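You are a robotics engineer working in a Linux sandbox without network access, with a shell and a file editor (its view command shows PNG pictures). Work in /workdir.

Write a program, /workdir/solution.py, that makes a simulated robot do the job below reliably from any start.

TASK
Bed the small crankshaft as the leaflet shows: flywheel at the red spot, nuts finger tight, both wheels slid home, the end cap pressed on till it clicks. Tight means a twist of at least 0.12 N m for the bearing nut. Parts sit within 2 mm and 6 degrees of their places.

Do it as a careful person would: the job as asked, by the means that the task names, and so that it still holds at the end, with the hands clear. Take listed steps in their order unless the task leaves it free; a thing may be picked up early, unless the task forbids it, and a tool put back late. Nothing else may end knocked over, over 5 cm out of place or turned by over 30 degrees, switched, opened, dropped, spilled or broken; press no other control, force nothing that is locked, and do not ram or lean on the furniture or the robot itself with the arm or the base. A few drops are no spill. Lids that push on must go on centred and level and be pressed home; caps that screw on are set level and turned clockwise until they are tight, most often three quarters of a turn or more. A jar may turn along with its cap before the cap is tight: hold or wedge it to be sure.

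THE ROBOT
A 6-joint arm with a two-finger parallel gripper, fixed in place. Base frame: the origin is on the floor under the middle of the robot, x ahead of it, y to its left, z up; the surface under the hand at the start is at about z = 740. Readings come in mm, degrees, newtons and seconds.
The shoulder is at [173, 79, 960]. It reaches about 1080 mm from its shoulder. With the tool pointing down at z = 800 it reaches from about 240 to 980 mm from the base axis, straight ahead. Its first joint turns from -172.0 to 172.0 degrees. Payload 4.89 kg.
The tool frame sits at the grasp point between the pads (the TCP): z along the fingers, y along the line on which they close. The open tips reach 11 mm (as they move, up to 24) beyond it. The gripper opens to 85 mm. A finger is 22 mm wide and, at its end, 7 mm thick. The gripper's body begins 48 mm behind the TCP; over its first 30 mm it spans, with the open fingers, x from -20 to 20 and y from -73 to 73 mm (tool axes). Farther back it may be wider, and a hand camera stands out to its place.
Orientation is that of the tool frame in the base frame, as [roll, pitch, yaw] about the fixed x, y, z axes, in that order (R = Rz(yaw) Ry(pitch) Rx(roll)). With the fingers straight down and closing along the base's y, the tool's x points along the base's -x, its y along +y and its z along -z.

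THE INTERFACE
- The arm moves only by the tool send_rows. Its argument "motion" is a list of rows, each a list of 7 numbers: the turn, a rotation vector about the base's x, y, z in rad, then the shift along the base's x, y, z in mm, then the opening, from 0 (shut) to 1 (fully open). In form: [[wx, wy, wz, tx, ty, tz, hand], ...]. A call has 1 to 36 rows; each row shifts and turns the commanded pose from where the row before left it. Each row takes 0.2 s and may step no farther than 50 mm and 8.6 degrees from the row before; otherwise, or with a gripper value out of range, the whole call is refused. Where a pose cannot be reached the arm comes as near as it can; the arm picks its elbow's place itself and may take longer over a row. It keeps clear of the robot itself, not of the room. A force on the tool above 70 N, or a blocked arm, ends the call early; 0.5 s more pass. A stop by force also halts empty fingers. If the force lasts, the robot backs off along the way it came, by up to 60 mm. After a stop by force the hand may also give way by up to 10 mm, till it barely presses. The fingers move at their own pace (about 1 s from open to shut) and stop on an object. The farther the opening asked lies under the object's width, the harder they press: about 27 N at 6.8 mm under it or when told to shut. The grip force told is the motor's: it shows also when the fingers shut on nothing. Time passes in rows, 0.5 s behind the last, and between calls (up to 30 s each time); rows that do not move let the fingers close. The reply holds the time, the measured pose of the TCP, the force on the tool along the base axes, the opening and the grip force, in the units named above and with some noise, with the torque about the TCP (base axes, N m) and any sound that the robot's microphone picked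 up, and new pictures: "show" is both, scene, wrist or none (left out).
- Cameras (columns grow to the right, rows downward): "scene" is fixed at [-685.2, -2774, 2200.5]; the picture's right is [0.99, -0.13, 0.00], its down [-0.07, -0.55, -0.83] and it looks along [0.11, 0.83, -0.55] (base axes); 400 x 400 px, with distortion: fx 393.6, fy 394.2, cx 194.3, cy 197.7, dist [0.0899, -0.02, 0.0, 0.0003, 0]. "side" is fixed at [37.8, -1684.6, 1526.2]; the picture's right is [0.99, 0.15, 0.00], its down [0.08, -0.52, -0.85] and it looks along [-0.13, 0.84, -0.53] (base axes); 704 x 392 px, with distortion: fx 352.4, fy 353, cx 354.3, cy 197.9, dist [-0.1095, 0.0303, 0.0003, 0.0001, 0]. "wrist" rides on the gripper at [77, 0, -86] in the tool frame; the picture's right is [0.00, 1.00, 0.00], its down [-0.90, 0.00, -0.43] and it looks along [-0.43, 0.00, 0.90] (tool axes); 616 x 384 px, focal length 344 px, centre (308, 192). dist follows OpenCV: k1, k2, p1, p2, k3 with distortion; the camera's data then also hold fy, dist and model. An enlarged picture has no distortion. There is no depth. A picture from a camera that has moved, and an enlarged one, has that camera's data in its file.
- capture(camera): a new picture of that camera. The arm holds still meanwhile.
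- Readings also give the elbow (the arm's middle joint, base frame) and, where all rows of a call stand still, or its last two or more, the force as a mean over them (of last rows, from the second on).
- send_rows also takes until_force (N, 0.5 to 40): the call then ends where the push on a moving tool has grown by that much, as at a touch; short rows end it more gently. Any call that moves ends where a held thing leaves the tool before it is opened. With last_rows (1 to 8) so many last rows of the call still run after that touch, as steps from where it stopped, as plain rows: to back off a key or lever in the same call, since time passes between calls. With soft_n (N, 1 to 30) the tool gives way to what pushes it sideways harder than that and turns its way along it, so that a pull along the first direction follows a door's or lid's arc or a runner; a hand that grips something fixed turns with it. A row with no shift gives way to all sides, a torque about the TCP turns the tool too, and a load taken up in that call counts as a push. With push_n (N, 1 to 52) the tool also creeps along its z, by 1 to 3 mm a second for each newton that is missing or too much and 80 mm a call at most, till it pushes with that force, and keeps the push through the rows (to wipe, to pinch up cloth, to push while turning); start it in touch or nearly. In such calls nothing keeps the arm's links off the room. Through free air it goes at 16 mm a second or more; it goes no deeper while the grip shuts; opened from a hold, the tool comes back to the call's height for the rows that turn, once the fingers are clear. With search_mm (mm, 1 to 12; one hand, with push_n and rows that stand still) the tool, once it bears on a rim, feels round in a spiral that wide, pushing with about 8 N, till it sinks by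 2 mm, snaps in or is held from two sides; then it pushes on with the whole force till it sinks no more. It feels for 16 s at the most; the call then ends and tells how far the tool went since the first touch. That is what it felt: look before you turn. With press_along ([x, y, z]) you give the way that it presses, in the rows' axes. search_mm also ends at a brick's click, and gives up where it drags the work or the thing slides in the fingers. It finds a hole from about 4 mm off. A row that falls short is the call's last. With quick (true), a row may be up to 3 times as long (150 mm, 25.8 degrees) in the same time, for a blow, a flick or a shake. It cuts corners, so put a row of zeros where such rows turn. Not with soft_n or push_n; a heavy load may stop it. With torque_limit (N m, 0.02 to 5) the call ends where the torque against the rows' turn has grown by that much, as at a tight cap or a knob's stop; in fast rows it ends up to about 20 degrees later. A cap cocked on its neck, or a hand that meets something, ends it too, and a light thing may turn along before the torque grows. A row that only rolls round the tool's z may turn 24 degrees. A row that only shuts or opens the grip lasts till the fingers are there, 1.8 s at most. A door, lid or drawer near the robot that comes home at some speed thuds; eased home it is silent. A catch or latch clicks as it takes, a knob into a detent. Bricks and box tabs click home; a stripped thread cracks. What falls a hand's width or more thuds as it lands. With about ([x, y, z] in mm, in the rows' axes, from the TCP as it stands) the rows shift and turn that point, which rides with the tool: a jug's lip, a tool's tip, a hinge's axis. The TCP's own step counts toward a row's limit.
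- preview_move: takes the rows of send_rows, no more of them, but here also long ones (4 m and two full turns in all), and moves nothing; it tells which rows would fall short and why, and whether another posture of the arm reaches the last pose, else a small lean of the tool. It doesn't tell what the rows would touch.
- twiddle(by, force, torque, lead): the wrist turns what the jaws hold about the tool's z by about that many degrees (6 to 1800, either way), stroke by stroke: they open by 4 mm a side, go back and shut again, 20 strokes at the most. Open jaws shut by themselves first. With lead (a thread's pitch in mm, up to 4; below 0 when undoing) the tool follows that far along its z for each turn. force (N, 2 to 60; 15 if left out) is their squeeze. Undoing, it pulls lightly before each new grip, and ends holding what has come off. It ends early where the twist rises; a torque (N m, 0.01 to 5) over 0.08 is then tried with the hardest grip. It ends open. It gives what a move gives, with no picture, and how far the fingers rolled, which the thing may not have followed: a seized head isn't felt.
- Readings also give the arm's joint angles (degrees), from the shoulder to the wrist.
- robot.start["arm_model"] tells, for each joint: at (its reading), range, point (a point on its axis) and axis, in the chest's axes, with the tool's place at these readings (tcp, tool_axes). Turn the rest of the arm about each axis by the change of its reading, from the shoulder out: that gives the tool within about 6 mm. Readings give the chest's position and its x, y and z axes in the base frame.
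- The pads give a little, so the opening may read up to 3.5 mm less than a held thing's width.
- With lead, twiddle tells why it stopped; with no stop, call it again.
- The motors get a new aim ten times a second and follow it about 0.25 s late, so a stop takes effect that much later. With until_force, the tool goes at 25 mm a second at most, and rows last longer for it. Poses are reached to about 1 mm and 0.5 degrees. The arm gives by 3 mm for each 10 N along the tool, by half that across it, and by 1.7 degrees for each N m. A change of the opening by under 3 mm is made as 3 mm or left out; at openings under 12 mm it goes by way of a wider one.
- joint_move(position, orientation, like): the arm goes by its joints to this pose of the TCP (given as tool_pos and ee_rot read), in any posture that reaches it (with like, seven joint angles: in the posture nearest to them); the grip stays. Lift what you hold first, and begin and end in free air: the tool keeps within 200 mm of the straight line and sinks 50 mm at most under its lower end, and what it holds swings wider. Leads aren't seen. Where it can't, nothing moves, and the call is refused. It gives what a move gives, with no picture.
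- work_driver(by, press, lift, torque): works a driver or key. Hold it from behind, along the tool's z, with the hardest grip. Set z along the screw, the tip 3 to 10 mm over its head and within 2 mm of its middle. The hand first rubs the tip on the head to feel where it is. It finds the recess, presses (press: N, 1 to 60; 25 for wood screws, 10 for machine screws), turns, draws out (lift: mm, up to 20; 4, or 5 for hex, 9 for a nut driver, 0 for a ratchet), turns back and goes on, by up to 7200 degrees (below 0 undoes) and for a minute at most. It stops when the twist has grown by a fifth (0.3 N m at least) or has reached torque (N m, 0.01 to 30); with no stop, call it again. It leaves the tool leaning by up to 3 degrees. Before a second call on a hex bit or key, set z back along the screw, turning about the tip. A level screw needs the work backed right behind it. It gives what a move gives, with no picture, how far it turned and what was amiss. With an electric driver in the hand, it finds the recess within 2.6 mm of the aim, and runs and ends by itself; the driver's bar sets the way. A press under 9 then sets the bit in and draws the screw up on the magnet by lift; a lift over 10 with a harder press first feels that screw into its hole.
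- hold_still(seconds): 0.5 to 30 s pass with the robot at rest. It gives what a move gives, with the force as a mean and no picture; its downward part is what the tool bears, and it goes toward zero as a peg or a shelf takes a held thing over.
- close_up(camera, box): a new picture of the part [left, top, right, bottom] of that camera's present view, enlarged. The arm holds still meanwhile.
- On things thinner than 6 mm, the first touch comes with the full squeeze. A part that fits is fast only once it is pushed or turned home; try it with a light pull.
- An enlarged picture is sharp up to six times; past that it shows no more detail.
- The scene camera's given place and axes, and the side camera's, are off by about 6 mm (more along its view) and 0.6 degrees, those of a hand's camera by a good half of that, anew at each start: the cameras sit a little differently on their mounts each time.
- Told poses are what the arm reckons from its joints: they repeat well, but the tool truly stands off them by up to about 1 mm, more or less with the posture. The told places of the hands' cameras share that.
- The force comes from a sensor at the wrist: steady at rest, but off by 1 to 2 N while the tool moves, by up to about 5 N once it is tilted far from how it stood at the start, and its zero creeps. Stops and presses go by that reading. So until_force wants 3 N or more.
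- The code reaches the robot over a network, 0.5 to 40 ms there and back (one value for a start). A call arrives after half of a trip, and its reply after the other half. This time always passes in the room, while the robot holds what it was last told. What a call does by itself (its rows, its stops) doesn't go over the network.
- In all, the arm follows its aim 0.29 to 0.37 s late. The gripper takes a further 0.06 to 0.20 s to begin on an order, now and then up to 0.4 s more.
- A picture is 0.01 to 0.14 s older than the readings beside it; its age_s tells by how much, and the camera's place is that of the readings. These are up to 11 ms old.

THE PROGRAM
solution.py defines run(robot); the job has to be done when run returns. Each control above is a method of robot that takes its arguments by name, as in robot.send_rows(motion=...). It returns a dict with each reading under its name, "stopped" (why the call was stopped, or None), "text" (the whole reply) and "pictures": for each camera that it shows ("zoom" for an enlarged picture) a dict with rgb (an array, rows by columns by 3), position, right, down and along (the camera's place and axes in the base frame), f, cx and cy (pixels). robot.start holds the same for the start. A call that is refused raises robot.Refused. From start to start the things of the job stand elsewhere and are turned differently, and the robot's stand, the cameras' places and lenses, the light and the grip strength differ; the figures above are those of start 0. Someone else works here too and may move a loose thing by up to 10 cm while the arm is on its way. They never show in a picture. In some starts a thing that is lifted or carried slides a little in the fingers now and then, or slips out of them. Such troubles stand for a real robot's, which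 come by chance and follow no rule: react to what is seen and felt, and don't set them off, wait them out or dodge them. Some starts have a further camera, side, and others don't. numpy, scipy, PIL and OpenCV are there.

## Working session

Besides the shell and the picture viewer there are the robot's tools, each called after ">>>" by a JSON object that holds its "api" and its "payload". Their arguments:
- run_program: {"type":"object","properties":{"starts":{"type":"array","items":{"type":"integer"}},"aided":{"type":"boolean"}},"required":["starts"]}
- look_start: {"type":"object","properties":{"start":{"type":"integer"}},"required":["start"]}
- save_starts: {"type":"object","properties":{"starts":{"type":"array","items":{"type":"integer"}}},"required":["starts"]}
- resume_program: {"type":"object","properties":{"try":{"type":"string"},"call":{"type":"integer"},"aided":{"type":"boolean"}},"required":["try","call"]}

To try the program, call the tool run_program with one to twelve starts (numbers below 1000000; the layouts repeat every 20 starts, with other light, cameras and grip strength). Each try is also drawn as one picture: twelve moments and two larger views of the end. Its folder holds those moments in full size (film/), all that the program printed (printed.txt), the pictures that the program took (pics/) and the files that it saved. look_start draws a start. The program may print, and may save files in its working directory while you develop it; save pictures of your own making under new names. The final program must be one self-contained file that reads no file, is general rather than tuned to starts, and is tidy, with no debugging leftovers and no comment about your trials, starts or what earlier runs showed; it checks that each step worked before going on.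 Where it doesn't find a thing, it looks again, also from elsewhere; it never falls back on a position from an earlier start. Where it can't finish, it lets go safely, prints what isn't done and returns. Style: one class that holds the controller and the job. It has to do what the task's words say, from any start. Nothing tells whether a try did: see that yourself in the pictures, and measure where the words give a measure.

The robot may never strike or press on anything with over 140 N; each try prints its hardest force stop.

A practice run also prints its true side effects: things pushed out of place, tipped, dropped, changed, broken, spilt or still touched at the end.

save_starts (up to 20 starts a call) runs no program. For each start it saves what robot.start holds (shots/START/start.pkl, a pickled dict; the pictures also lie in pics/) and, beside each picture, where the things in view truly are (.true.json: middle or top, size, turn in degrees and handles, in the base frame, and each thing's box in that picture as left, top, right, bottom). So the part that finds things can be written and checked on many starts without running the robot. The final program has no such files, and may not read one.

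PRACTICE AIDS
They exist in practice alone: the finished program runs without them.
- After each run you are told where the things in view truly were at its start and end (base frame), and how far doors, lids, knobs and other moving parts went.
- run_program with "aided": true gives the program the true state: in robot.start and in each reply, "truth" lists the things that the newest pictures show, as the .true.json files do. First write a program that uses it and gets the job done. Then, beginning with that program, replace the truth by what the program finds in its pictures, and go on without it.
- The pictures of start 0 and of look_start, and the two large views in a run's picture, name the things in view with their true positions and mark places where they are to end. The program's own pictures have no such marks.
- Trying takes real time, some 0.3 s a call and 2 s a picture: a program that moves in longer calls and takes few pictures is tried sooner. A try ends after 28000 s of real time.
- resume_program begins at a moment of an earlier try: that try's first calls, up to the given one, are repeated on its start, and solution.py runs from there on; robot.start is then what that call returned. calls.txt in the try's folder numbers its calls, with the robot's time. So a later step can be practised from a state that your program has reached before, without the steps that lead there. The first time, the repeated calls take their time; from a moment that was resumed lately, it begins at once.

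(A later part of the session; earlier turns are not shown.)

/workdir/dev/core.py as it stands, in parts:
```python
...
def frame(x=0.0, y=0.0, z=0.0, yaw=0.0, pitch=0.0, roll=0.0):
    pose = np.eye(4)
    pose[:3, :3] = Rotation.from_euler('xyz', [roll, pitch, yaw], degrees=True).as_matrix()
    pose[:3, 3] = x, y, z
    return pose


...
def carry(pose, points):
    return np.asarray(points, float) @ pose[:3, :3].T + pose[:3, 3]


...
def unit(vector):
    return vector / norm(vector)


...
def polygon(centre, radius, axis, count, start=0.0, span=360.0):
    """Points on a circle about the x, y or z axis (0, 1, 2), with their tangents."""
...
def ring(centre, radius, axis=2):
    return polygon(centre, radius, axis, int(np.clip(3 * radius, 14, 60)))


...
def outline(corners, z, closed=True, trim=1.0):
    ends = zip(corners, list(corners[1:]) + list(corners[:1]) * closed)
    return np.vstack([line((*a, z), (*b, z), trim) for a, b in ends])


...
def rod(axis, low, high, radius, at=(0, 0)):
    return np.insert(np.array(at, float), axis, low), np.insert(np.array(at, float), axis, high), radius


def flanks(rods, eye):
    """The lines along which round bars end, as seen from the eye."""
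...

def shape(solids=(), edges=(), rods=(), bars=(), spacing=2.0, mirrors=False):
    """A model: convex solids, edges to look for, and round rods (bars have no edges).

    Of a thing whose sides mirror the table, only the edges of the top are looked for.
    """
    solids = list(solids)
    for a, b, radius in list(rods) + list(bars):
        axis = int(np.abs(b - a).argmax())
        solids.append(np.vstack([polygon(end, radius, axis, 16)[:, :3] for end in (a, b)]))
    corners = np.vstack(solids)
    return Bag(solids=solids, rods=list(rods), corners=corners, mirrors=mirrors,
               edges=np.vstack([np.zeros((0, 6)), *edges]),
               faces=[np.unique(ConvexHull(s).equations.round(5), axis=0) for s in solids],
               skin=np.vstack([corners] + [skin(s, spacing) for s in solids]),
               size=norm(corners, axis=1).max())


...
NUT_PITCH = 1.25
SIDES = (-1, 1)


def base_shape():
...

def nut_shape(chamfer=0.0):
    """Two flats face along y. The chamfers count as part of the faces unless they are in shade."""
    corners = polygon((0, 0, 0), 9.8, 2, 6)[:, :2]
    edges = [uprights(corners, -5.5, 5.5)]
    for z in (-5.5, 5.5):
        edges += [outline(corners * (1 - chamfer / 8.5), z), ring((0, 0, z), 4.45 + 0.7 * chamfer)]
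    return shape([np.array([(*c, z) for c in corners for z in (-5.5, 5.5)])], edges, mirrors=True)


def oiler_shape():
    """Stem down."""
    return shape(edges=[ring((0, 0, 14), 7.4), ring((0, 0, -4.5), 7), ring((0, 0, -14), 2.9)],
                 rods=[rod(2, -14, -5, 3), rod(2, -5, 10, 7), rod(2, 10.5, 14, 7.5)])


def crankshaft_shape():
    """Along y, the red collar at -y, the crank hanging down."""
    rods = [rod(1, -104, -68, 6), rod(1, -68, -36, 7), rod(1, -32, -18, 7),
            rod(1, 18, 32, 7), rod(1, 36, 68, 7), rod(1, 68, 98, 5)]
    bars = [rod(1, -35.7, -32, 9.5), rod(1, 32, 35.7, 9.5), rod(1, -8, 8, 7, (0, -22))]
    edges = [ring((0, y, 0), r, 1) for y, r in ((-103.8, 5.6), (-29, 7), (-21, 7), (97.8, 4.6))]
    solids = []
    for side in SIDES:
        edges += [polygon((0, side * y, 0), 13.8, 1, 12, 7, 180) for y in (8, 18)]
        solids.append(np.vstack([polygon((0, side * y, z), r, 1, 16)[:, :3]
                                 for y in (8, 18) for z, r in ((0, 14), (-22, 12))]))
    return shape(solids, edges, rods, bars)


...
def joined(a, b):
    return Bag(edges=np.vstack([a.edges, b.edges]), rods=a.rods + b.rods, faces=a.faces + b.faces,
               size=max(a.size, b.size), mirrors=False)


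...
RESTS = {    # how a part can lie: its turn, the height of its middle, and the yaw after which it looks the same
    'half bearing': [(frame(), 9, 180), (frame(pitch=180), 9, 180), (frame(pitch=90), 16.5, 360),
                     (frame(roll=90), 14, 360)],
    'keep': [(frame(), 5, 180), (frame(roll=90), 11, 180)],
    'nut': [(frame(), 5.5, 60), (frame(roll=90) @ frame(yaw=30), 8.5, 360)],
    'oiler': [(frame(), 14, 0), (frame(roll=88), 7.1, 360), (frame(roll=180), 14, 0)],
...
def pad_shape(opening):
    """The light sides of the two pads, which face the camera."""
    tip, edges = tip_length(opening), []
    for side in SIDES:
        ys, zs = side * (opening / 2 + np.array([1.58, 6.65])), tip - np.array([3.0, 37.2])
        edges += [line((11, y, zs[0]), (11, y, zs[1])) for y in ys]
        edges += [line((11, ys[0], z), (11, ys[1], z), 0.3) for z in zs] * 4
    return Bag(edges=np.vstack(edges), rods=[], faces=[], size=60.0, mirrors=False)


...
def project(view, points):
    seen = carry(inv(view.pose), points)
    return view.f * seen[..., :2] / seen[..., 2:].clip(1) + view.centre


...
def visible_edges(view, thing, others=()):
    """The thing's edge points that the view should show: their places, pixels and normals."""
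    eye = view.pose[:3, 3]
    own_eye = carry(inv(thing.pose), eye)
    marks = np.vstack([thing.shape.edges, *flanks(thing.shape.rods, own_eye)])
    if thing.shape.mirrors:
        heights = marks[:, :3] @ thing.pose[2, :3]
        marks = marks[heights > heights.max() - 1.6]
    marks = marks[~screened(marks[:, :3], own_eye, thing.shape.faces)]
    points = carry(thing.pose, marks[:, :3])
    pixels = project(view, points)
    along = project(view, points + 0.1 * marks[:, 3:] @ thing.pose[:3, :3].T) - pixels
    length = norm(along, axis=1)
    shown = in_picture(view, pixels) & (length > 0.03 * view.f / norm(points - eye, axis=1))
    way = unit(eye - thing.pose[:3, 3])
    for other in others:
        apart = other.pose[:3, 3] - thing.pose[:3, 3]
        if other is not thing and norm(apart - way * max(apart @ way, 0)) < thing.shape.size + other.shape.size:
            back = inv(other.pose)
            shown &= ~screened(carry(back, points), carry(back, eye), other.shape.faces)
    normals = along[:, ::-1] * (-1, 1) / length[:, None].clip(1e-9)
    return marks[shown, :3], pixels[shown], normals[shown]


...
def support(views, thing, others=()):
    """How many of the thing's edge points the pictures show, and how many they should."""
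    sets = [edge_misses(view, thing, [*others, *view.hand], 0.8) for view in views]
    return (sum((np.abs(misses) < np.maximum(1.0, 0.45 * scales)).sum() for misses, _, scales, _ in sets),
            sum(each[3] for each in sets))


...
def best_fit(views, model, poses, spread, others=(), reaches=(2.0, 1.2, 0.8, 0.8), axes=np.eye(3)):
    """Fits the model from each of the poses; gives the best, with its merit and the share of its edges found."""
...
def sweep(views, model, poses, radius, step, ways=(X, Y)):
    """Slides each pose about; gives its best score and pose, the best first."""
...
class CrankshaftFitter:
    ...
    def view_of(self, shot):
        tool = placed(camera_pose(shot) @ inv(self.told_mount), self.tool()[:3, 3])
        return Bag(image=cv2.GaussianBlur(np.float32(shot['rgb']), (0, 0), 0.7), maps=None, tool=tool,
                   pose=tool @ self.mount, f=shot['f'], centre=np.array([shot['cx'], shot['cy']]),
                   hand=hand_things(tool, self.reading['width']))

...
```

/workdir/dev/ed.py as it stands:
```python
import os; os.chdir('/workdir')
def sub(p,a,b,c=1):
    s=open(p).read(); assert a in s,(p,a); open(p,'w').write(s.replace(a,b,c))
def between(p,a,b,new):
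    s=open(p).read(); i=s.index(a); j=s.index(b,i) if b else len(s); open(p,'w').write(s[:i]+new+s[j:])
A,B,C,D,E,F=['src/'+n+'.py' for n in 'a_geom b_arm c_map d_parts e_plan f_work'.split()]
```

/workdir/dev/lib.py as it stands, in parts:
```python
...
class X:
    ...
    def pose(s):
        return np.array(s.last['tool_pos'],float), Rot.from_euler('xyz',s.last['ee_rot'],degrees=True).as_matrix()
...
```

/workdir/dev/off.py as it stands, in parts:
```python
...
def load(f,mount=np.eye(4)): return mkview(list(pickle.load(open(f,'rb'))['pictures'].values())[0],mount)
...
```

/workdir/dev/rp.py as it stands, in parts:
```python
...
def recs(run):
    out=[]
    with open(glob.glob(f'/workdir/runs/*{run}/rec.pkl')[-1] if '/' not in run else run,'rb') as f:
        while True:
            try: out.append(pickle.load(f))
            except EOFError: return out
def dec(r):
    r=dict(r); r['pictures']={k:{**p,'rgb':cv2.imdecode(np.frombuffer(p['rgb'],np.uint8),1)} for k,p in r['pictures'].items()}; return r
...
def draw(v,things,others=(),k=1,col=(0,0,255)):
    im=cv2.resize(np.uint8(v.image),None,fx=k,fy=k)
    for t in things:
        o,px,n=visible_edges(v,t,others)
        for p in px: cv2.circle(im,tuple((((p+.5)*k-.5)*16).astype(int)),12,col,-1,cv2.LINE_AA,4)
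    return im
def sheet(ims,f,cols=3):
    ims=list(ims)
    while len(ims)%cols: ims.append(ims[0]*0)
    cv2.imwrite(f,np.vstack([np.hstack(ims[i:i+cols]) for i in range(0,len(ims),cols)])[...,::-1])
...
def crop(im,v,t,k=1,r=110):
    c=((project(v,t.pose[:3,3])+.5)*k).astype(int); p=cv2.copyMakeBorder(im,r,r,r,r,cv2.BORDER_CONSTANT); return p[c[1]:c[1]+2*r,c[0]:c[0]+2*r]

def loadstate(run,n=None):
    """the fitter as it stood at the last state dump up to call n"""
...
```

View /workdir/dev/a.png

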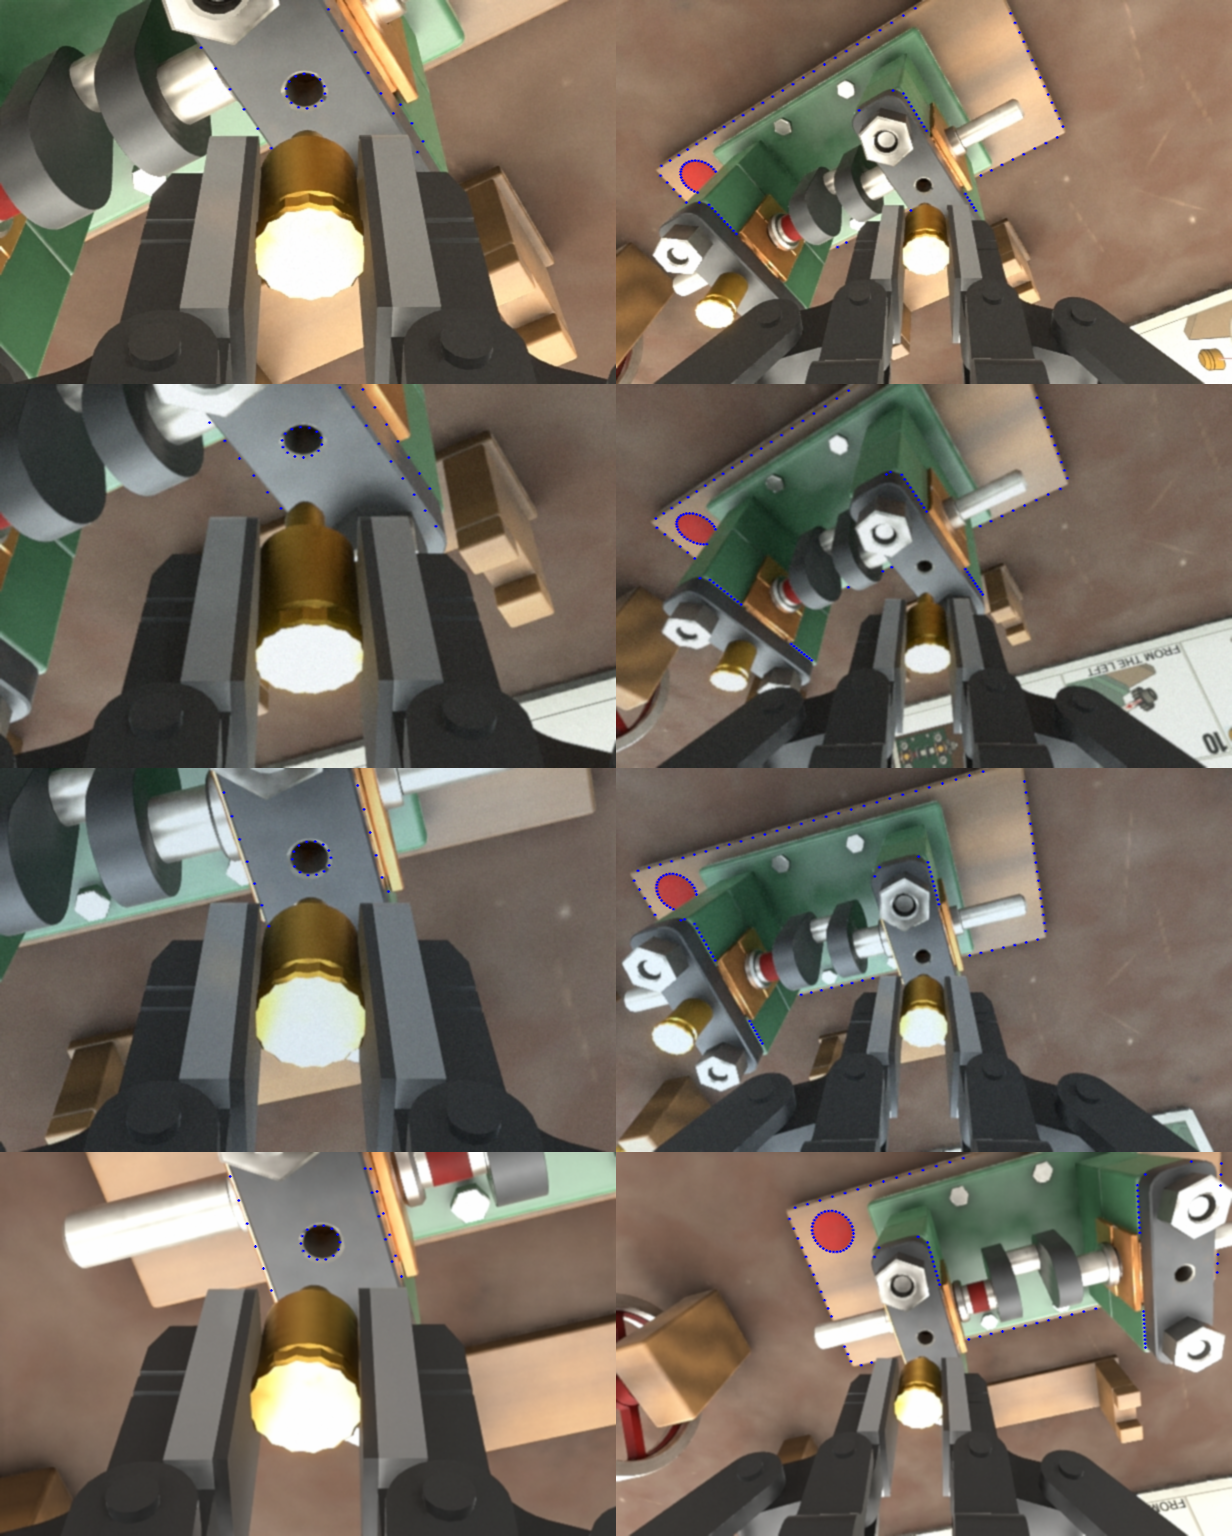

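```bash
cd /workdir; for r in 103 108 111; do echo "#### $r"; grep -E "plan|still_there|lose|search|novel|put_aside|inspect (None|short [2-9])|False" runs/026_start$r/log.txt | sed -n '/plan oiler/,/plan flywheel/p' | cut -c1-200; done
```

```text
#### 103
[310] == plan oiler ([-190.6, 265.7, 13.6, -45.0, -0.0, 0.0], 'cost 0.0', 'in_hand', [0.0, 0.0, 23.1, -150.0, 0.0, -180.0], 27) 
[313] still_there True [0.0, 0.4, -0.2, 0.0, -0.0, 0.0]
[329] == plan oiler ([-67.9, 93.0, 13.9, -45.0, -0.0, 0.0], 'cost 0.8', 'in_hand', [0.0, 0.0, 23.1, -135.0, -0.0, 180.0], 27) 
[333] still_there True [-0.2, 0.2, -0.0, -8.0, -0.0, -0.0]
[333] == plan oiler ([-67.8, 93.3, 13.8, -53.0, -0.0, 0.0], 'cost 0.7', 'in_hand', [0.0, 0.0, 23.1, -119.8, -3.7, 173.5], 27) 
[336] still_there True [0.3, -0.0, -0.1, -8.0, -0.0, 0.0]
[336] == plan oiler ([-67.6, 93.0, 13.7, -61.0, 0.0, 0.0], 'cost 0.9', 'in_hand', [-0.0, 0.0, 23.1, -119.8, -3.7, 173.5], 27) 
[339] still_there True [-0.3, 0.2, -0.1, 12.0, -0.0, 0.0]
[339] == plan oiler ([-67.6, 93.4, 13.7, -49.0, -0.0, 0.0], 'cost 1.0', 'in_hand', [0.0, -0.0, 23.1, -119.8, -3.7, 173.5], 27) 
[342] still_there True [-0.1, -0.1, -0.1, -8.0, -0.0, -0.0]
[342] == plan oiler ([-67.7, 93.4, 13.6, -57.0, -0.0, 0.0], 'cost 0.7', 'in_hand', [-0.0, -0.0, 23.1, -120.0, 0.0, -180.0], 27) 
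[345] still_there True [0.1, 0.2, -0.0, -8.0, -0.0, -0.0]
[345] == plan oiler ([-67.5, 93.4, 13.6, -65.0, 0.0, 0.0], 'cost 0.9', 'in_hand', [0.0, 0.0, 23.1, -104.9, -1.9, 172.8], 27) 
[348] still_there True [0.1, -0.1, -0.1, -8.0, -0.0, -0.0]
[348] == plan oiler ([-67.6, 93.3, 13.5, -73.0, 0.0, 0.0], 'cost 0.9', 'in_hand', [0.0, 0.0, 23.1, -105.0, 0.0, -180.0], 27) 
[351] still_there True [-0.2, -0.1, -0.0, 8.0, -0.0, 0.0]
[351] == plan oiler ([-67.8, 93.4, 13.5, -65.0, 0.0, 0.0], 'cost 0.9', 'in_hand', [0.0, 0.0, 23.1, -104.9, -1.9, 172.8], 27) 
[354] still_there True [0.4, 0.1, -0.1, 4.0, -0.0, 0.0]
[354] == plan oiler ([-67.5, 93.2, 13.4, -61.0, 0.0, 0.0], 'cost 1.1', 'in_hand', [0.0, -0.0, 23.1, -119.8, -3.7, 173.5], 27) 
[357] still_there True [0.0, 0.2, -0.0, 12.0, -0.0, 0.0]
[357] == plan oiler ([-67.4, 93.2, 13.4, -49.0, -0.0, 0.0], 'cost 1.1', 'in_hand', [0.0, 0.0, 23.1, -119.8, -3.7, 173.5], 27) 
[360] still_there True [-0.0, -0.1, -0.1, -12.0, -0.0, -0.0]
[360] == plan oiler ([-67.4, 93.2, 13.3, -61.0, 0.0, 0.0], 'cost 1.2', 'in_hand', [0.0, 0.0, 23.1, -119.8, -3.7, 173.5], 27) 
[363] still_there True [-0.2, -0.0, -0.0, 12.0, -0.0, 0.0]
[363] == plan oiler ([-67.5, 93.3, 13.3, -49.0, -0.0, 0.0], 'cost 1.1', 'in_hand', [0.0, 0.0, 23.1, -119.8, -3.7, 173.5], 27) 
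[366] still_there True [0.2, 0.2, -0.0, -12.0, -0.0, -0.0]
[366] == plan oiler ([-67.2, 93.3, 13.2, -61.0, 0.0, 0.0], 'cost 1.2', 'in_hand', [0.0, 0.0, 23.1, -119.1, -7.4, 166.9], 27) 
[369] still_there True [0.2, 0.0, -0.0, -8.0, -0.0, -0.0]
[369] == plan oiler ([-67.1, 93.1, 13.2, -69.0, 0.0, 0.0], 'cost 1.0', 'in_hand', [0.0, 0.0, 23.1, -104.9, -1.9, 172.8], 27) 
[372] still_there True [-0.1, 0.1, -0.0, -8.0, -0.0, -0.0]
[372] == plan oiler ([-67.0, 93.2, 13.1, -77.0, 0.0, 0.0], 'cost 1.2', 'in_hand', [-0.0, 0.0, 23.1, -104.5, -3.8, 165.5], 27) 
[375] still_there True [0.3, 0.0, -0.1, -12.0, -0.0, -0.0]
[375] == plan oiler ([-67.0, 92.9, 13.1, -89.0, 0.0, 0.0], 'cost 1.2', 'in_hand', [0.0, -0.0, 23.1, -90.0, 0.0, 165.0], 27) 
[378] still_there True [-0.2, -0.2, -0.1, 0.0, 0.0, 0.0]
[397] == plan flywheel ([4.9, -224.7, 61.9, -0.1, -0.0, 0.0], 'cost 0.2', 'in_hand', [0.0, 0.0, 54.0, 180.0, -0.0, 180.0], 28) 
#### 108
[337] == plan oiler ([164.8, 159.9, 13.7, 0.1, -0.0, 0.0], 'cost 0.0', 'in_hand', [0.0, 0.0, 23.1, 165.0, 0.0, 180.0], 27) 
[340] still_there True [0.2, -0.2, -0.2, -12.0, 0.0, 0.0]
[340] == plan oiler ([165.1, 159.7, 13.6, -11.9, -0.0, 0.0], 'cost 0.0', 'in_hand', [0.0, 0.0, 23.1, 180.0, -0.0, 180.0], 27) 
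[343] still_there True [0.0, 0.1, -0.1, -0.0, 0.0, 0.0]
[361] == plan oiler ([83.3, 96.2, 7.0, 86.5, -0.0, 88.0], 'cost 0.1', 'in_hand', [0.0, -0.0, 23.1, 90.0, 0.0, -92.0], 27) ASIDE
[365] still_there True [0.3, -0.1, 0.4, 0.0, 0.8, 0.0]
[377] put_aside None   [-187.0, -176.7, 75.1]
[377] == plan oiler ([-188.0, -176.0, 7.1, 45.1, -0.0, 88.0], 'cost 5.8', 'in_hand', [-0.5, -0.0, 28.5, 90.0, 0.0, -144.5], 27) 
[383] still_there True [0.7, -0.2, 1.0, -0.0, -1.2, 0.0]
[406] inspect None [-0.0, 50.0, 108.0, 0.0, 0.0, -0.0]
[406] !! lose oiler [  0.  50. 108.] not held
[432] novelties [([-25.0, -0.0, 54.0], 1315), ([83.0, 34.0, 94.0], 31), ([83.0, -33.0, 113.0], 14), ([89.0, -0.0, 77.0], 21), ([105.0, 3.0, 26.0], 131)]
[442] search_space []
[454] search_space []
[460] search_space []
[467] search_space []
[467] search_table []
[473] search_space [('oile', [4.4, 55.3, 109.9, -99.6, -46.9, -86.6])]
[473] == plan oiler ([4.4, 55.3, 109.9, -99.6, -46.9, -86.6], 'cost 0.2', 'in_hand', [0.0, 0.0, 23.1, -87.7, 45.0, 93.2], 27) ASIDE
[477] still_there True [-0.2, -0.1, 0.2, -0.0, 0.2, -0.2]
[487] put_aside None   [-188.1, -176.6, 74.2]
[487] == plan oiler ([-188.0, -176.0, 7.1, 45.1, -0.0, 88.0], 'cost 5.8', 'in_hand', [-0.5, -0.0, 28.5, 90.0, 0.0, -144.5], 27) 
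[492] still_there True [-0.5, -0.1, 0.4, -0.0, -0.3, 0.0]
[509] == plan flywheel ([5.5, -224.9, 61.4, 0.3, -0.0, 0.0], 'cost 0.2', 'in_hand', [0.0, 0.0, 54.0, 180.0, -0.0, 180.0], 28) 
#### 111
[341] == plan oiler ([65.8, 206.1, 13.7, -0.0, -0.0, -0.0], 'cost 0.0', 'in_hand', [0.0, 0.0, 23.1, -165.0, 0.0, -180.0], 27) 
[344] still_there True [0.3, 0.0, -0.1, -8.0, 0.0, 0.0]
[344] == plan oiler ([66.0, 206.2, 13.5, -8.0, -0.0, -0.0], 'cost 0.0', 'in_hand', [0.0, 0.0, 23.1, -165.0, 0.0, -180.0], 27) 
[347] still_there True [-0.2, -0.2, -0.1, 0.0, -0.0, 0.0]
[370] inspect short 4.5 [0.0, -50.0, 112.5, 0.1, -0.7, -0.3]
[370] == plan oiler ([0.0, -50.0, 112.5, 0.1, -0.7, -0.3], 'cost 0.0', 'in_hand', [-0.0, 0.0, 23.1, 165.0, 0.7, 179.8], 27) 
[373] still_there True [-4.2, 5.9, 0.1, -12.2, 0.1, -0.2]
[373] == plan oiler ([-4.2, -44.1, 112.5, -12.1, -0.7, -0.3], 'cost 0.2', 'in_hand', [0.0, -0.0, 23.1, -150.0, 0.4, -179.8], 27) 
[376] still_there True [0.3, -2.2, 0.0, 16.1, -0.1, 0.2]
[376] == plan oiler ([-4.4, -46.3, 112.5, 4.0, -0.7, -0.3], 'cost 0.1', 'in_hand', [-0.0, 0.0, 23.1, -180.0, 0.7, -180.0], 27) 
[379] still_there True [-0.2, -0.0, 0.1, 4.0, -0.0, 0.0]
[379] == plan oiler ([-4.5, -46.4, 112.6, 8.0, -0.7, -0.3], 'cost 0.2', 'in_hand', [-0.0, -0.0, 23.1, -180.0, 0.7, -180.0], 27) 
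[382] still_there True [0.1, -0.2, 0.0, -0.1, 0.0, -0.0]
[386] !! lose oiler [ -4. -46. 142.] DROP
[411] novelties [([-23.0, 0.0, 52.0], 1179), ([78.0, -33.0, 106.0], 13), ([82.0, 33.0, 108.0], 19), ([104.0, 4.0, 29.0], 199)]
[422] search_space []
[433] search_space []
[433] search_table []
[439] search_space [('oile', [-3.9, -46.3, 110.6, 103.2, -83.3, 86.5])]
[439] == plan oiler ([-3.9, -46.3, 110.6, 103.2, -83.3, 86.5], 'cost 0.6', 'in_hand', [0.0, 0.0, 23.1, 0.0, 89.6, -180.0], 27) ASIDE
[442] still_there True [-0.1, 0.3, 0.4, 0.0, 0.0, 0.2]
[453] put_aside None   [-164.8, -294.4, 76.3]
[453] == plan oiler ([86.0, 239.7, 13.7, -0.0, -0.0, -0.0], 'cost 0.0', 'in_hand', [0.0, -0.0, 23.1, -165.0, 0.0, -180.0], 27) 
[458] still_there True [-0.2, -0.1, -0.1, 12.0, 0.0, 0.0]
[458] == plan oiler ([85.8, 239.6, 13.6, 12.0, -0.0, -0.0], 'cost 0.0', 'in_hand', [0.0, 0.0, 23.1, 180.0, 0.0, 180.0], 27) 
[461] still_there True [0.1, 0.0, -0.1, 0.0, 0.0, 0.0]
[479] == plan oiler ([-164.0, -296.0, 7.1, 45.0, -0.0, 88.0], 'cost 5.5', 'in_hand', [-0.5, -0.0, 28.5, 90.0, 0.0, -144.5], 27) 
[482] still_there True [-1.8, -0.1, 1.1, -0.0, -1.1, 0.0]
[501] == plan flywheel ([4.9, -225.0, 61.4, -0.1, -0.0, -0.0], 'cost 0.2', 'in_hand', [-0.0, -0.0, 54.0, -180.0, 0.0, -180.0], 28) 
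```

```bash
cd /workdir; cat > dev/ls.py <<'E'
from rp import *
R=recs(sys.argv[1]); print([i for i in range(int(sys.argv[2]),min(len(R),int(sys.argv[3])+1)) if R[i][2]['pictures'] and R[i][0]=='close_up'])
E
python dev/ls.py 026_start105 281 323; for r in 8 12 19; do echo "## $r"; grep -nE "unkn|novel" runs/025_start$r/log.txt | sed -n '1,60p' | cut -c1-210 | grep -A2 -B1 -E "map_parts" | head -24; done
```

```text
[289, 313, 318, 322]
## 8
7:[84] map_parts [('half', [-121.1, -153.8, 8.1, -109.7, -0.0, -180.0]), ('unkn', [-363.2, -275.0, -0.0, -0.0, -0.0, -0.0])]
36:[170] novelties []
54:[223] novelties [([120.0, -78.0, 44.0], 424), ([127.0, -1.0, 54.0], 117), ([120.0, 75.0, 45.0], 284)]
55:[223] map_parts [('unkn', [125.0, -74.0, 0.0, -0.0, -0.0, -0.0])]
56:[223] search_table [('unkn', [125.0, -74.0, 0.0, -0.0, -0.0, -0.0])]
92:[313] map_parts [('keep', [-92.9, 248.2, 4.6, 75.8, 0.0, -0.0]), ('unkn', [-365.7, 283.9, -0.0, -0.0, -0.0, -0.0])]
99:[340] novelties [([-117.0, 226.0, 82.0], 53), ([-93.0, 245.0, 17.0], 883), ([-22.0, -2.0, 53.0], 1461), ([83.0, 33.0, 95.0], 27), ([84.0, -34.0, 115.0], 17), ([87.0, -2.0, 81.0], 14), ([105.0, 2.0, 26.0], 18
120:[385] map_parts [('keep', [171.6, 305.7, 4.7, 112.5, 0.0, -0.0]), ('unkn', [335.7, 138.6, 0.0, -0.0, -0.0, -0.0])]
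147:[453] map_parts [('oile', [92.8, 136.1, 7.0, 98.8, 0.0, 88.0]), ('unkn', [126.7, 80.4, 0.0, -0.0, -0.0, -0.0])]
148:[472] novelties [([-23.0, -0.0, 52.0], 1407), ([83.0, 33.0, 99.0], 42), ([88.0, -1.0, 81.0], 20), ([105.0, -5.0, 23.0], 154), ([108.0, 37.0, 40.0], 41), ([125.0, 78.0, 20.0], 121)]
154:[481] map_parts [('unkn', [125.1, 79.5, 0.0, -0.0, -0.0, -0.0])]
155:[481] search_table [('nut', [-16.4, -8.9, 39.1, -87.4, 12.1, -132.6]), ('unkn', [125.1, 79.5, 0.0, -0.0, -0.0, -0.0])]
185:[564] novelties [([-23.0, 1.0, 52.0], 1562), ([88.0, -1.0, 79.0], 30), ([106.0, 3.0, 29.0], 196), ([125.0, 79.0, 19.0], 102)]
190:[571] map_parts [('unkn', [125.4, 79.5, 0.0, -0.0, -0.0, -0.0])]
191:[571] search_table [('nut', [-10.7, 3.0, 47.2, -2.1, -13.2, -84.6]), ('unkn', [125.4, 79.5, 0.0, -0.0, -0.0, -0.0])]
196:[592] novelties [([-22.0, -0.0, 52.0], 1522), ([84.0, 32.0, 115.0], 10), ([88.0, 1.0, 79.0], 10), ([106.0, 5.0, 28.0], 191), ([125.0, 79.0, 19.0], 106)]
202:[600] map_parts [('unkn', [125.8, 79.6, 0.0, -0.0, -0.0, -0.0])]
203:[600] search_table [('nut', [-16.4, 12.2, 40.9, 169.1, -36.2, -79.4]), ('unkn', [125.8, 79.6, 0.0, -0.0, -0.0, -0.0])]
248:[692] map_parts [('oile', [158.1, 174.0, 6.9, -153.3, 0.0, 88.0]), ('unkn', [124.8, 80.9, 0.0, -0.0, -0.0, -0.0])]
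284:[793] novelties [([-3.0, -334.0, 45.0], 7000), ([-24.0, -1.0, 51.0], 1313), ([6.0, -241.0, 115.0], 16), ([83.0, 33.0, 99.0], 37), ([87.0, -3.0, 83.0], 13), ([106.0, 6.0, 28.0], 203), ([125.0, 78.0, 20.0], 1
288:[799] map_parts [('unkn', [125.4, 80.1, 0.0, -0.0, -0.0, -0.0])]
289:[799] search_table [('flyw', [2.6, -335.1, 11.4, -171.4, -0.1, 90.3]), ('unkn', [125.4, 80.1, 0.0, -0.0, -0.0, -0.0])]
297:[826] novelties [([2.0, -330.0, 45.0], 7197), ([-23.0, -1.0, 52.0], 1299), ([5.0, -241.0, 114.0], 12), ([84.0, 34.0, 104.0], 24), ([88.0, 2.0, 80.0], 15), ([106.0, 9.0, 29.0], 192), ([125.0, 78.0, 19.0], 10
301:[832] map_parts [('unkn', [125.0, 79.3, 0.0, -0.0, -0.0, -0.0])]
## 12
42:[180] map_parts [('half', [-95.9, 254.4, 8.4, 33.6, -0.0, 180.0]), ('unkn', [-364.2, 422.3, -0.0, 44.9, -0.0, -0.0])]
59:[220] map_parts [('keep', [79.1, 399.1, 4.5, 92.6, -0.0, -0.0]), ('unkn', [291.6, 237.7, 0.0, 44.9, -0.0, -0.0])]
76:[262] map_parts [('keep', [285.5, 345.8, 4.4, 176.8, 0.0, -0.0]), ('unkn', [340.6, 203.0, 0.0, 44.9, -0.0, -0.0])]
103:[328] map_parts [('unkn', [94.7, 98.9, 0.0, 44.9, -0.0, -0.0])]
104:[347] novelties [([-66.0, 24.0, 120.0], 50), ([-23.0, -1.0, 54.0], 1485), ([73.0, 72.0, 122.0], 17), ([96.0, 97.0, 15.0], 87), ([103.0, -3.0, 37.0], 333), ([103.0, 38.0, 51.0], 53)]
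110:[354] map_parts [('unkn', [95.7, 96.9, 0.0, 44.9, -0.0, -0.0])]
111:[354] search_table [('nut', [-9.5, -9.2, 40.1, 68.8, -69.5, -59.1]), ('unkn', [95.7, 96.9, 0.0, 44.9, -0.0, -0.0])]
136:[423] novelties [([-66.0, 24.0, 119.0], 64), ([-23.0, 1.0, 53.0], 1523), ([73.0, 72.0, 122.0], 23), ([96.0, 97.0, 15.0], 87), ([103.0, 3.0, 40.0], 370)]
142:[432] map_parts [('unkn', [95.4, 96.7, 0.0, 44.9, -0.0, -0.0])]
143:[432] search_table [('nut', [-13.3, -1.5, 40.3, 28.5, -15.5, 165.0]), ('unkn', [95.4, 96.7, 0.0, 44.9, -0.0, -0.0])]
148:[451] novelties [([-66.0, 23.0, 118.0], 61), ([-22.0, -0.0, 52.0], 1503), ([73.0, 72.0, 120.0], 28), ([96.0, 97.0, 15.0], 88), ([103.0, 5.0, 42.0], 447)]
154:[460] map_parts [('unkn', [95.5, 97.1, 0.0, 44.9, -0.0, -0.0])]
155:[460] search_table [('nut', [-16.4, -14.5, 66.4, -144.1, -34.9, 80.0]), ('unkn', [95.5, 97.1, 0.0, 44.9, -0.0, -0.0])]
178:[503] map_parts [('unkn', [95.2, 98.7, 0.0, 44.9, -0.0, -0.0])]
179:[521] novelties [([-24.0, 1.0, 48.0], 1345), ([72.0, 72.0, 121.0], 27), ([95.0, 97.0, 15.0], 88), ([103.0, 5.0, 41.0], 384)]
184:[558] map_parts [('unkn', [95.8, 97.9, 0.0, 44.9, -0.0, -0.0])]
185:[558] search_table [('unkn', [95.8, 97.9, 0.0, 44.9, -0.0, -0.0])]
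205:[618] novelties [([-24.0, 1.0, 48.0], 1312), ([73.0, 73.0, 116.0], 39), ([102.0, -0.0, 38.0], 395), ([96.0, 97.0, 15.0], 82)]
208:[631] map_parts [('unkn', [95.7, 96.5, 0.0, 44.9, -0.0, -0.0])]
209:[631] search_table [('unkn', [95.7, 96.5, 0.0, 44.9, -0.0, -0.0])]
214:[667] novelties [([-24.0, 1.0, 47.0], 1294), ([73.0, 72.0, 123.0], 21), ([102.0, 5.0, 40.0], 462), ([96.0, 97.0, 15.0], 87)]
217:[680] map_parts [('unkn', [95.7, 96.9, 0.0, 44.9, -0.0, -0.0])]
218:[680] search_table [('unkn', [95.7, 96.9, 0.0, 44.9, -0.0, -0.0])]
223:[715] novelties [([-24.0, 1.0, 47.0], 1263), ([73.0, 72.0, 119.0], 28), ([102.0, 4.0, 39.0], 450), ([96.0, 97.0, 15.0], 87)]
## 19
25:[138] novelties [([-8.0, -3.0, 67.0], 3946), ([102.0, 5.0, 41.0], 553)]
47:[185] map_parts [('half', [-176.5, 154.5, 8.3, -15.5, -0.0, -180.0]), ('unkn', [-359.0, 224.9, -0.0, 0.1, -0.0, -0.0]), ('unkn', [-354.1, 19.8, -0.0, 0.1, -0.0, -0.0])]
55:[205] map_parts [('half', [-128.4, 167.4, 8.7, 45.5, -0.0, -0.0]), ('unkn', [-365.9, 224.9, -0.0, 0.1, -0.0, -0.0])]
145:[419] map_parts [('unkn', [168.8, -114.3, 0.0, 0.1, -0.0, -0.0])]
146:[439] novelties [([-23.0, 2.0, 52.0], 1258), ([102.0, 5.0, 41.0], 526), ([167.0, -116.0, 15.0], 89)]
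150:[449] map_parts [('unkn', [168.2, -115.6, 0.0, 0.1, -0.0, -0.0])]
151:[449] search_table [('nut', [-16.6, -12.7, 67.2, -140.7, -30.6, 12.8]), ('unkn', [168.2, -115.6, 0.0, 0.1, -0.0, -0.0])]
156:[469] novelties [([-23.0, 1.0, 54.0], 1454), ([102.0, 6.0, 41.0], 581), ([167.0, -116.0, 14.0], 93)]
160:[480] map_parts [('unkn', [168.0, -115.6, 0.0, 0.1, -0.0, -0.0])]
161:[480] search_table [('nut', [-14.8, -2.8, 57.5, 126.2, 43.9, -13.4]), ('unkn', [168.0, -115.6, 0.0, 0.1, -0.0, -0.0])]
166:[500] novelties [([-24.0, 1.0, 53.0], 1469), ([103.0, 3.0, 40.0], 478), ([166.0, -116.0, 15.0], 97)]
170:[524] map_parts [('unkn', [166.4, -115.4, 0.0, 0.1, -0.0, -0.0])]
171:[524] search_table [('unkn', [166.4, -115.4, 0.0, 0.1, -0.0, -0.0])]
178:[553] novelties [([-23.0, 3.0, 52.0], 1318), ([102.0, 3.0, 40.0], 557), ([167.0, -116.0, 14.0], 95)]
182:[563] map_parts [('unkn', [168.0, -115.6, 0.0, 0.1, -0.0, -0.0])]
183:[563] search_table [('nut', [-16.6, -18.8, 67.4, 172.2, 23.0, 136.0]), ('unkn', [168.0, -115.6, 0.0, 0.1, -0.0, -0.0])]
212:[641] novelties [([-24.0, 2.0, 49.0], 1251), ([6.0, -249.0, 58.0], 2955), ([102.0, 2.0, 41.0], 489), ([166.0, -115.0, 15.0], 104)]
216:[650] map_parts [('unkn', [167.1, -115.6, 0.0, 0.1, -0.0, -0.0])]
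217:[650] search_table [('flyw', [4.5, -249.6, 50.2, 10.9, -4.1, -0.1]), ('unkn', [167.1, -115.6, 0.0, 0.1, -0.0, -0.0])]
238:[713] novelties [([-176.0, -232.0, 56.0], 3651), ([-24.0, 2.0, 50.0], 1255), ([102.0, 4.0, 40.0], 596), ([166.0, -115.0, 15.0], 99)]
242:[721] map_parts [('unkn', [168.3, -115.4, 0.0, 0.1, -0.0, -0.0])]
243:[721] search_table [('flyw', [-176.2, -233.2, 50.3, -45.2, -73.4, 0.3]), ('unkn', [168.3, -115.4, 0.0, 0.1, -0.0, -0.0])]
262:[782] novelties [([-45.0, -60.0, 29.0], 32), ([-23.0, 5.0, 49.0], 1186), ([102.0, 4.0, 39.0], 548), ([167.0, -116.0, 14.0], 91)]
267:[819] map_parts [('unkn', [167.9, -115.9, 0.0, 0.1, -0.0, -0.0])]
```

```bash
cd /workdir; cat > dev/t36.py <<'E'
from rp import *
ims=[];out=[]
for run,ns,xy in (('026_start105',(289,322),(132,155.6)),('025_start8',(453,481),(125,79.5)),('025_start12',(328,354,558),(95.5,97)),('025_start19',(419,449,524),(168,-115))):
    s=loadstate(run,ns[0]); R=s.f.R
    for n in ns:
        p=carry(s.base.pose,(*xy,8.5))
        for i in range(n,n-12,-1):
            if R[i][0]=='close_up':
                s.reading=next(r for _,_,r in R[i::-1] if 'tool_pos' in r); v=s.view_of(list(dec(R[i][2])['pictures'].values())[0])
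                if norm(project(v,p)-(308,192))<100: break
        else: continue
        out.append((run,i,v,p)); ims.append(crop(cv2.resize(np.uint8(v.image),None,fx=2,fy=2),v,Bag(pose=frame(*p)),2,170)); print(run,i)
sheet(ims,'dev/a.png',5); pickle.dump(out,open('/tmp/stand.pk','wb'))
E
python dev/t36.py
```

```text
026_start105 289
025_start8 453
025_start12 328
025_start12 558
025_start19 419
025_start19 524
```

View /workdir/dev/a.png

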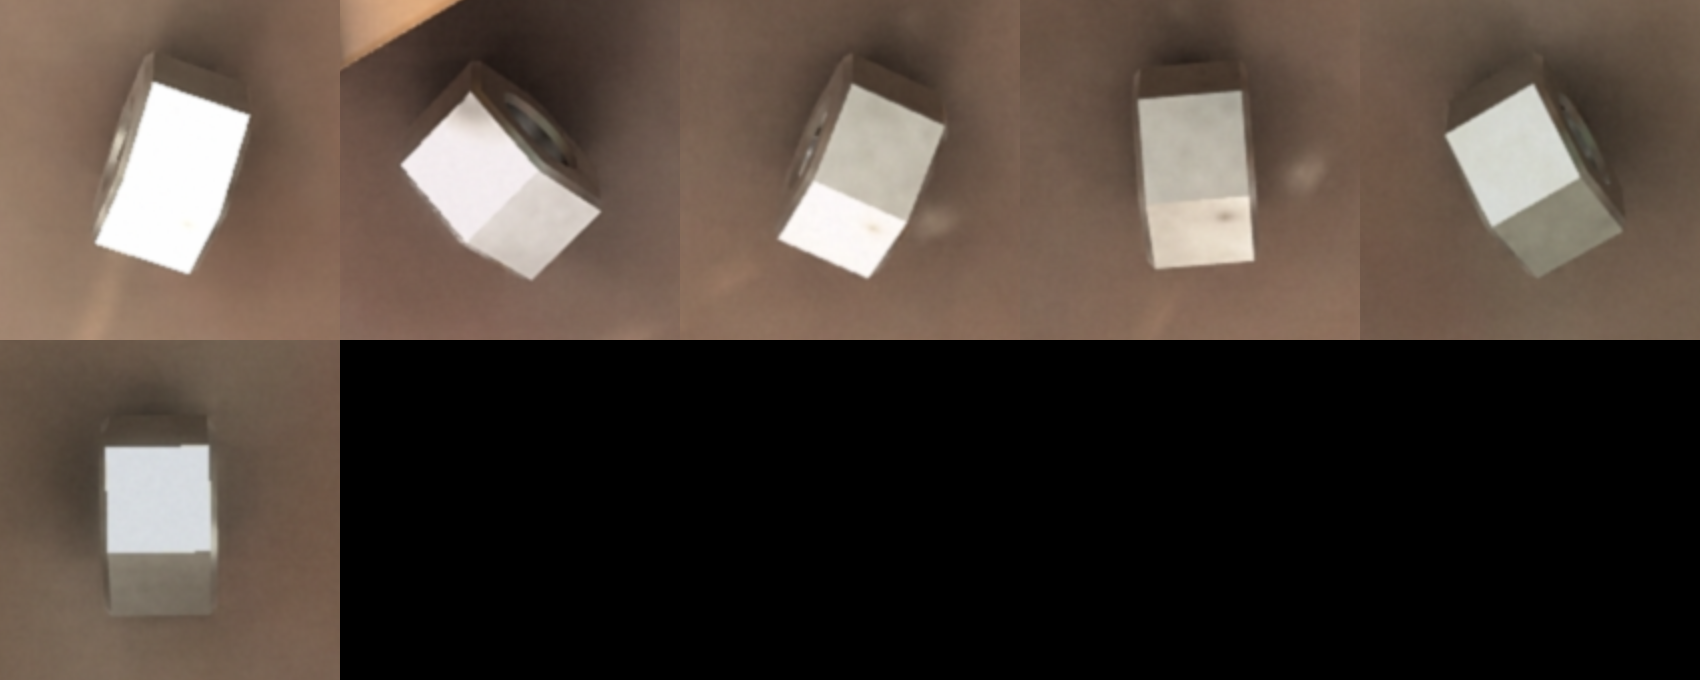

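```bash
cd /workdir; cat dev/cases.py dev/t26.py dev/t27.py dev/t29.py
```

```text
from rp import *
def cases(pat='024_*'):
    for d in sorted(glob.glob('/workdir/runs/'+pat)):
        fs=sorted(glob.glob(d+'/case*.pk'))
        if not fs: continue
        f=Fake(d+'/rec.pkl'); R=f.R
        for p in fs:
            c=Bag(**pickle.load(open(p,'rb'))); s=CrankshaftFitter(f); s.mount=c.mount; s.table_tint=c.tint; s.things=c.things; s.base=s.things[0]; s.table=s.base.pose[2,3]
            for t in s.things:
                if t.kind in SHAPES: t.shape=SHAPES[t.kind]
            def view(i):
                s.reading=next(r for _,_,r in R[i::-1] if 'tool_pos' in r); return s.view_of(list(dec(R[i][2])['pictures'].values())[0])
            c.view=view; c.name=os.path.basename(d)[4:]+':'+os.path.basename(p)[4:-3]+' '+c.kind; c.s=s
            yield c
from cases import *
out={}
for c in cases():
    s=c.s; s.first_parts=[Bag(shape=SHAPES[k],pose=p) for k,p in c.old]
    olds=[c.view(i) for i in c.first]; news=[c.view(i) for i in c.calls]
    pairs=[(min(olds,key=lambda o:norm(o.pose-v.pose)),v) for v in news]
    t0=time.time(); N=s.novelties(pairs); T=np.array(c.truth['centre']); N.sort(key=lambda p:norm(p.mean(0)-T))
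    out[c.name]=N
    print(c.name,len(pairs),'%.0fs'%(time.time()-t0),len(N),'|',(N[0].mean(0)-T).round(),len(N[0]),np.ptp(N[0],axis=0).round(),'| others',[len(p) for p in N[1:]],flush=True)
pickle.dump(out,open('blobs.pk','wb'))
from cases import *
B=pickle.load(open('blobs.pk','rb')); ims=[]; res={}
for k,c in enumerate(cases()):
    if k%2!=int(sys.argv[1]): continue
    s=c.s; V=[c.view(i) for i in c.near]; t0=time.time(); pts=B[c.name][0]
    others=[t for t in s.things if t.kind!='unknown']
    T=np.array(c.truth['centre'])
    if c.name in('start1:127 crankshaft','start7:128 crankshaft'): pts=carry([t for t in s.things if t.kind=='stand'][0].pose,SHAPES[c.kind].skin)
    elif len(pts)>5000 and c.kind!='flywheel': pts=pts[norm((pts-T)[:,:2],axis=1)<35]
    if not len(pts): continue
    for lot,poses in enumerate(likely_poses(c.kind,pts)):
        t=coarse_to_fine(V,SHAPES[c.kind],poses,others)
        if t.share>.6 and t.merit>40: res[c.name]=t.pose; break
    print(c.name,lot,'%.0fs'%(time.time()-t0),'share %.2f merit %.0f'%(t.share,t.merit),(t.pose[:3,3]-T).round(1),show(t.pose)[3:].round(),c.truth['tilt'],flush=True)
pickle.dump(res,open(f'res{sys.argv[1]}.pk','wb'))
from cases import *
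res={**pickle.load(open('res0.pk','rb')),**pickle.load(open('res1.pk','rb'))}
for k,c in enumerate(cases()):
    if k%2!=int(sys.argv[1]) or c.name not in res: continue
    s=c.s; s.things=[t for t in s.things if t.kind!='unknown' and (t.kind!=c.kind or t.fitted)]
    s.free_spots=[carry(s.base.pose,(x,y,0)) for x in range(-300,200,24) for y in range(-440,520,24)]
    p=s.add(c.kind,SHAPES[c.kind],res[c.name]); t0=time.time()
    step=[x for x in STEPS if x.kind==c.kind][sum(t.fitted and t.kind==c.kind for t in s.things)]
    g,aside=s.plan(step); B=inv(s.base.pose)
    print(c.name,'%.0fs'%(time.time()-t0),show(B@p.pose).round(),g and ('cost %.1f'%g.cost,g.width,g.opening,'lean %.0f'%lean_of(p.pose@inv(g.in_hand)),show(g.in_hand).round(),(B[:3,:3]@g.way_out).round()),'ASIDE' if aside else '',flush=True)
```

```bash
cd /workdir; cp -r src /tmp/src_026; cd dev; cat > /tmp/e.py <<'E'
exec(open('ed.py').read())
between(A,'def shape(solids','    solids = list(solids)','''def shape(solids=(), edges=(), rods=(), bars=(), spacing=2.0, mirrors=()):
    """A model: convex solids, edges to look for, and round rods (bars have no edges).

    mirrors are shiny faces, each a normal with edges that show only while the face does not mirror the table.
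    """
''')
between(A,'def nut_shape','def crankshaft_shape','''def nut_shape(chamfer=0.0):
    """Two flats face along y. The chamfers count as part of the ends unless they are in shade."""
    corners = polygon((0, 0, 0), 9.8, 2, 6)[:, :2]
    end = np.vstack([outline(corners * (1 - chamfer / 8.5), 5.5), ring((0, 0, 5.5), 4.45 + 0.7 * chamfer)])
    flat = outline([(-4.9, -FW), (4.9, -FW), (4.9, FW), (-4.9, FW)], 8.5, trim=0.5)
    faces = [(frame(roll=roll), end) for roll in (0, 180)] + [(frame(yaw=60 * k, roll=90), flat) for k in range(6)]
    return shape([np.array([(*c, z) for c in corners for z in (-5.5, 5.5)])],
                 mirrors=[(turn[:3, 2], carry(turn, marks.reshape(-1, 3)).reshape(-1, 6)) for turn, marks in faces])


def oiler_shape():
    """Stem down."""
    tip = np.vstack([polygon((0, 0, z), r, 2, 16)[:, :3] for z, r in ((-14, 2.1), (-13, 3))])
    return shape([tip], [ring((0, 0, 14), 7.22), ring((0, 0, -4.5), 7), ring((0, 0, -14), 2.1)],
                 [rod(2, -13, -5, 3), rod(2, -5, 10, 7)], [rod(2, 10.5, 14, 7.3)])


''')
sub(A,'SIDES = (-1, 1)\n','SIDES = (-1, 1)\nFW = 4.8\n')
sub(A,'size=max(a.size, b.size), mirrors=False)','size=max(a.size, b.size), mirrors=())')
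sub(A,'size=60.0, mirrors=False)','size=60.0, mirrors=())')
between(A,'    marks = np.vstack([thing.shape.edges, *flanks','    marks = marks[~screened','''    lit = [edges for normal, edges in thing.shape.mirrors
           if normal @ thing.pose[2, :3] > 0.35 and normal @ unit(own_eye) > 0.4]
    marks = np.vstack([thing.shape.edges, *flanks(thing.shape.rods, own_eye), *lit])
''')
E
python /tmp/e.py; cd ..; cat > dev/t37.py <<'E'
from rp import *
ims=[]
for FW in (4.5,4.65,4.8,5.0):
    M=nut_shape(); o=[]
    for run,i,v,p in pickle.load(open('/tmp/stand.pk','rb')):
        for turn,h,per in RESTS['nut'][1:]:
            P=[frame(*p,yaw)@turn for yaw in range(0,360,8)]
            t=best_fit([v],M,[q for _,q in sweep([v],M,P,9,1)[:3]],(3,3,.5,0,0,6),(),(1.5,1.2,.8,.8))
            o.append('%.2f/%d z%.1f'%(t.share,support([v],t)[1],t.pose[2,3]-p[2]))
            if FW==4.8: ims.append(crop(draw(v,[t],k=2),v,t,2,170))
    print(FW,*o)
sheet(ims,'dev/a.png',6)
E
python dev/t37.py
```

```text
4.5 0.75/32 z0.2 1.00/32 z0.2 1.00/32 z0.2 1.00/32 z0.1 1.00/32 z0.2 0.94/32 z0.2
4.65 0.75/32 z0.2 1.00/32 z0.2 1.00/32 z0.2 1.00/32 z0.1 1.00/32 z0.2 0.94/32 z0.2
4.8 0.75/32 z0.2 1.00/32 z0.2 1.00/32 z0.2 1.00/32 z0.1 1.00/32 z0.2 0.94/32 z0.2
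5.0 0.75/32 z0.2 1.00/32 z0.2 1.00/32 z0.2 1.00/32 z0.1 1.00/32 z0.2 0.94/32 z0.2
```

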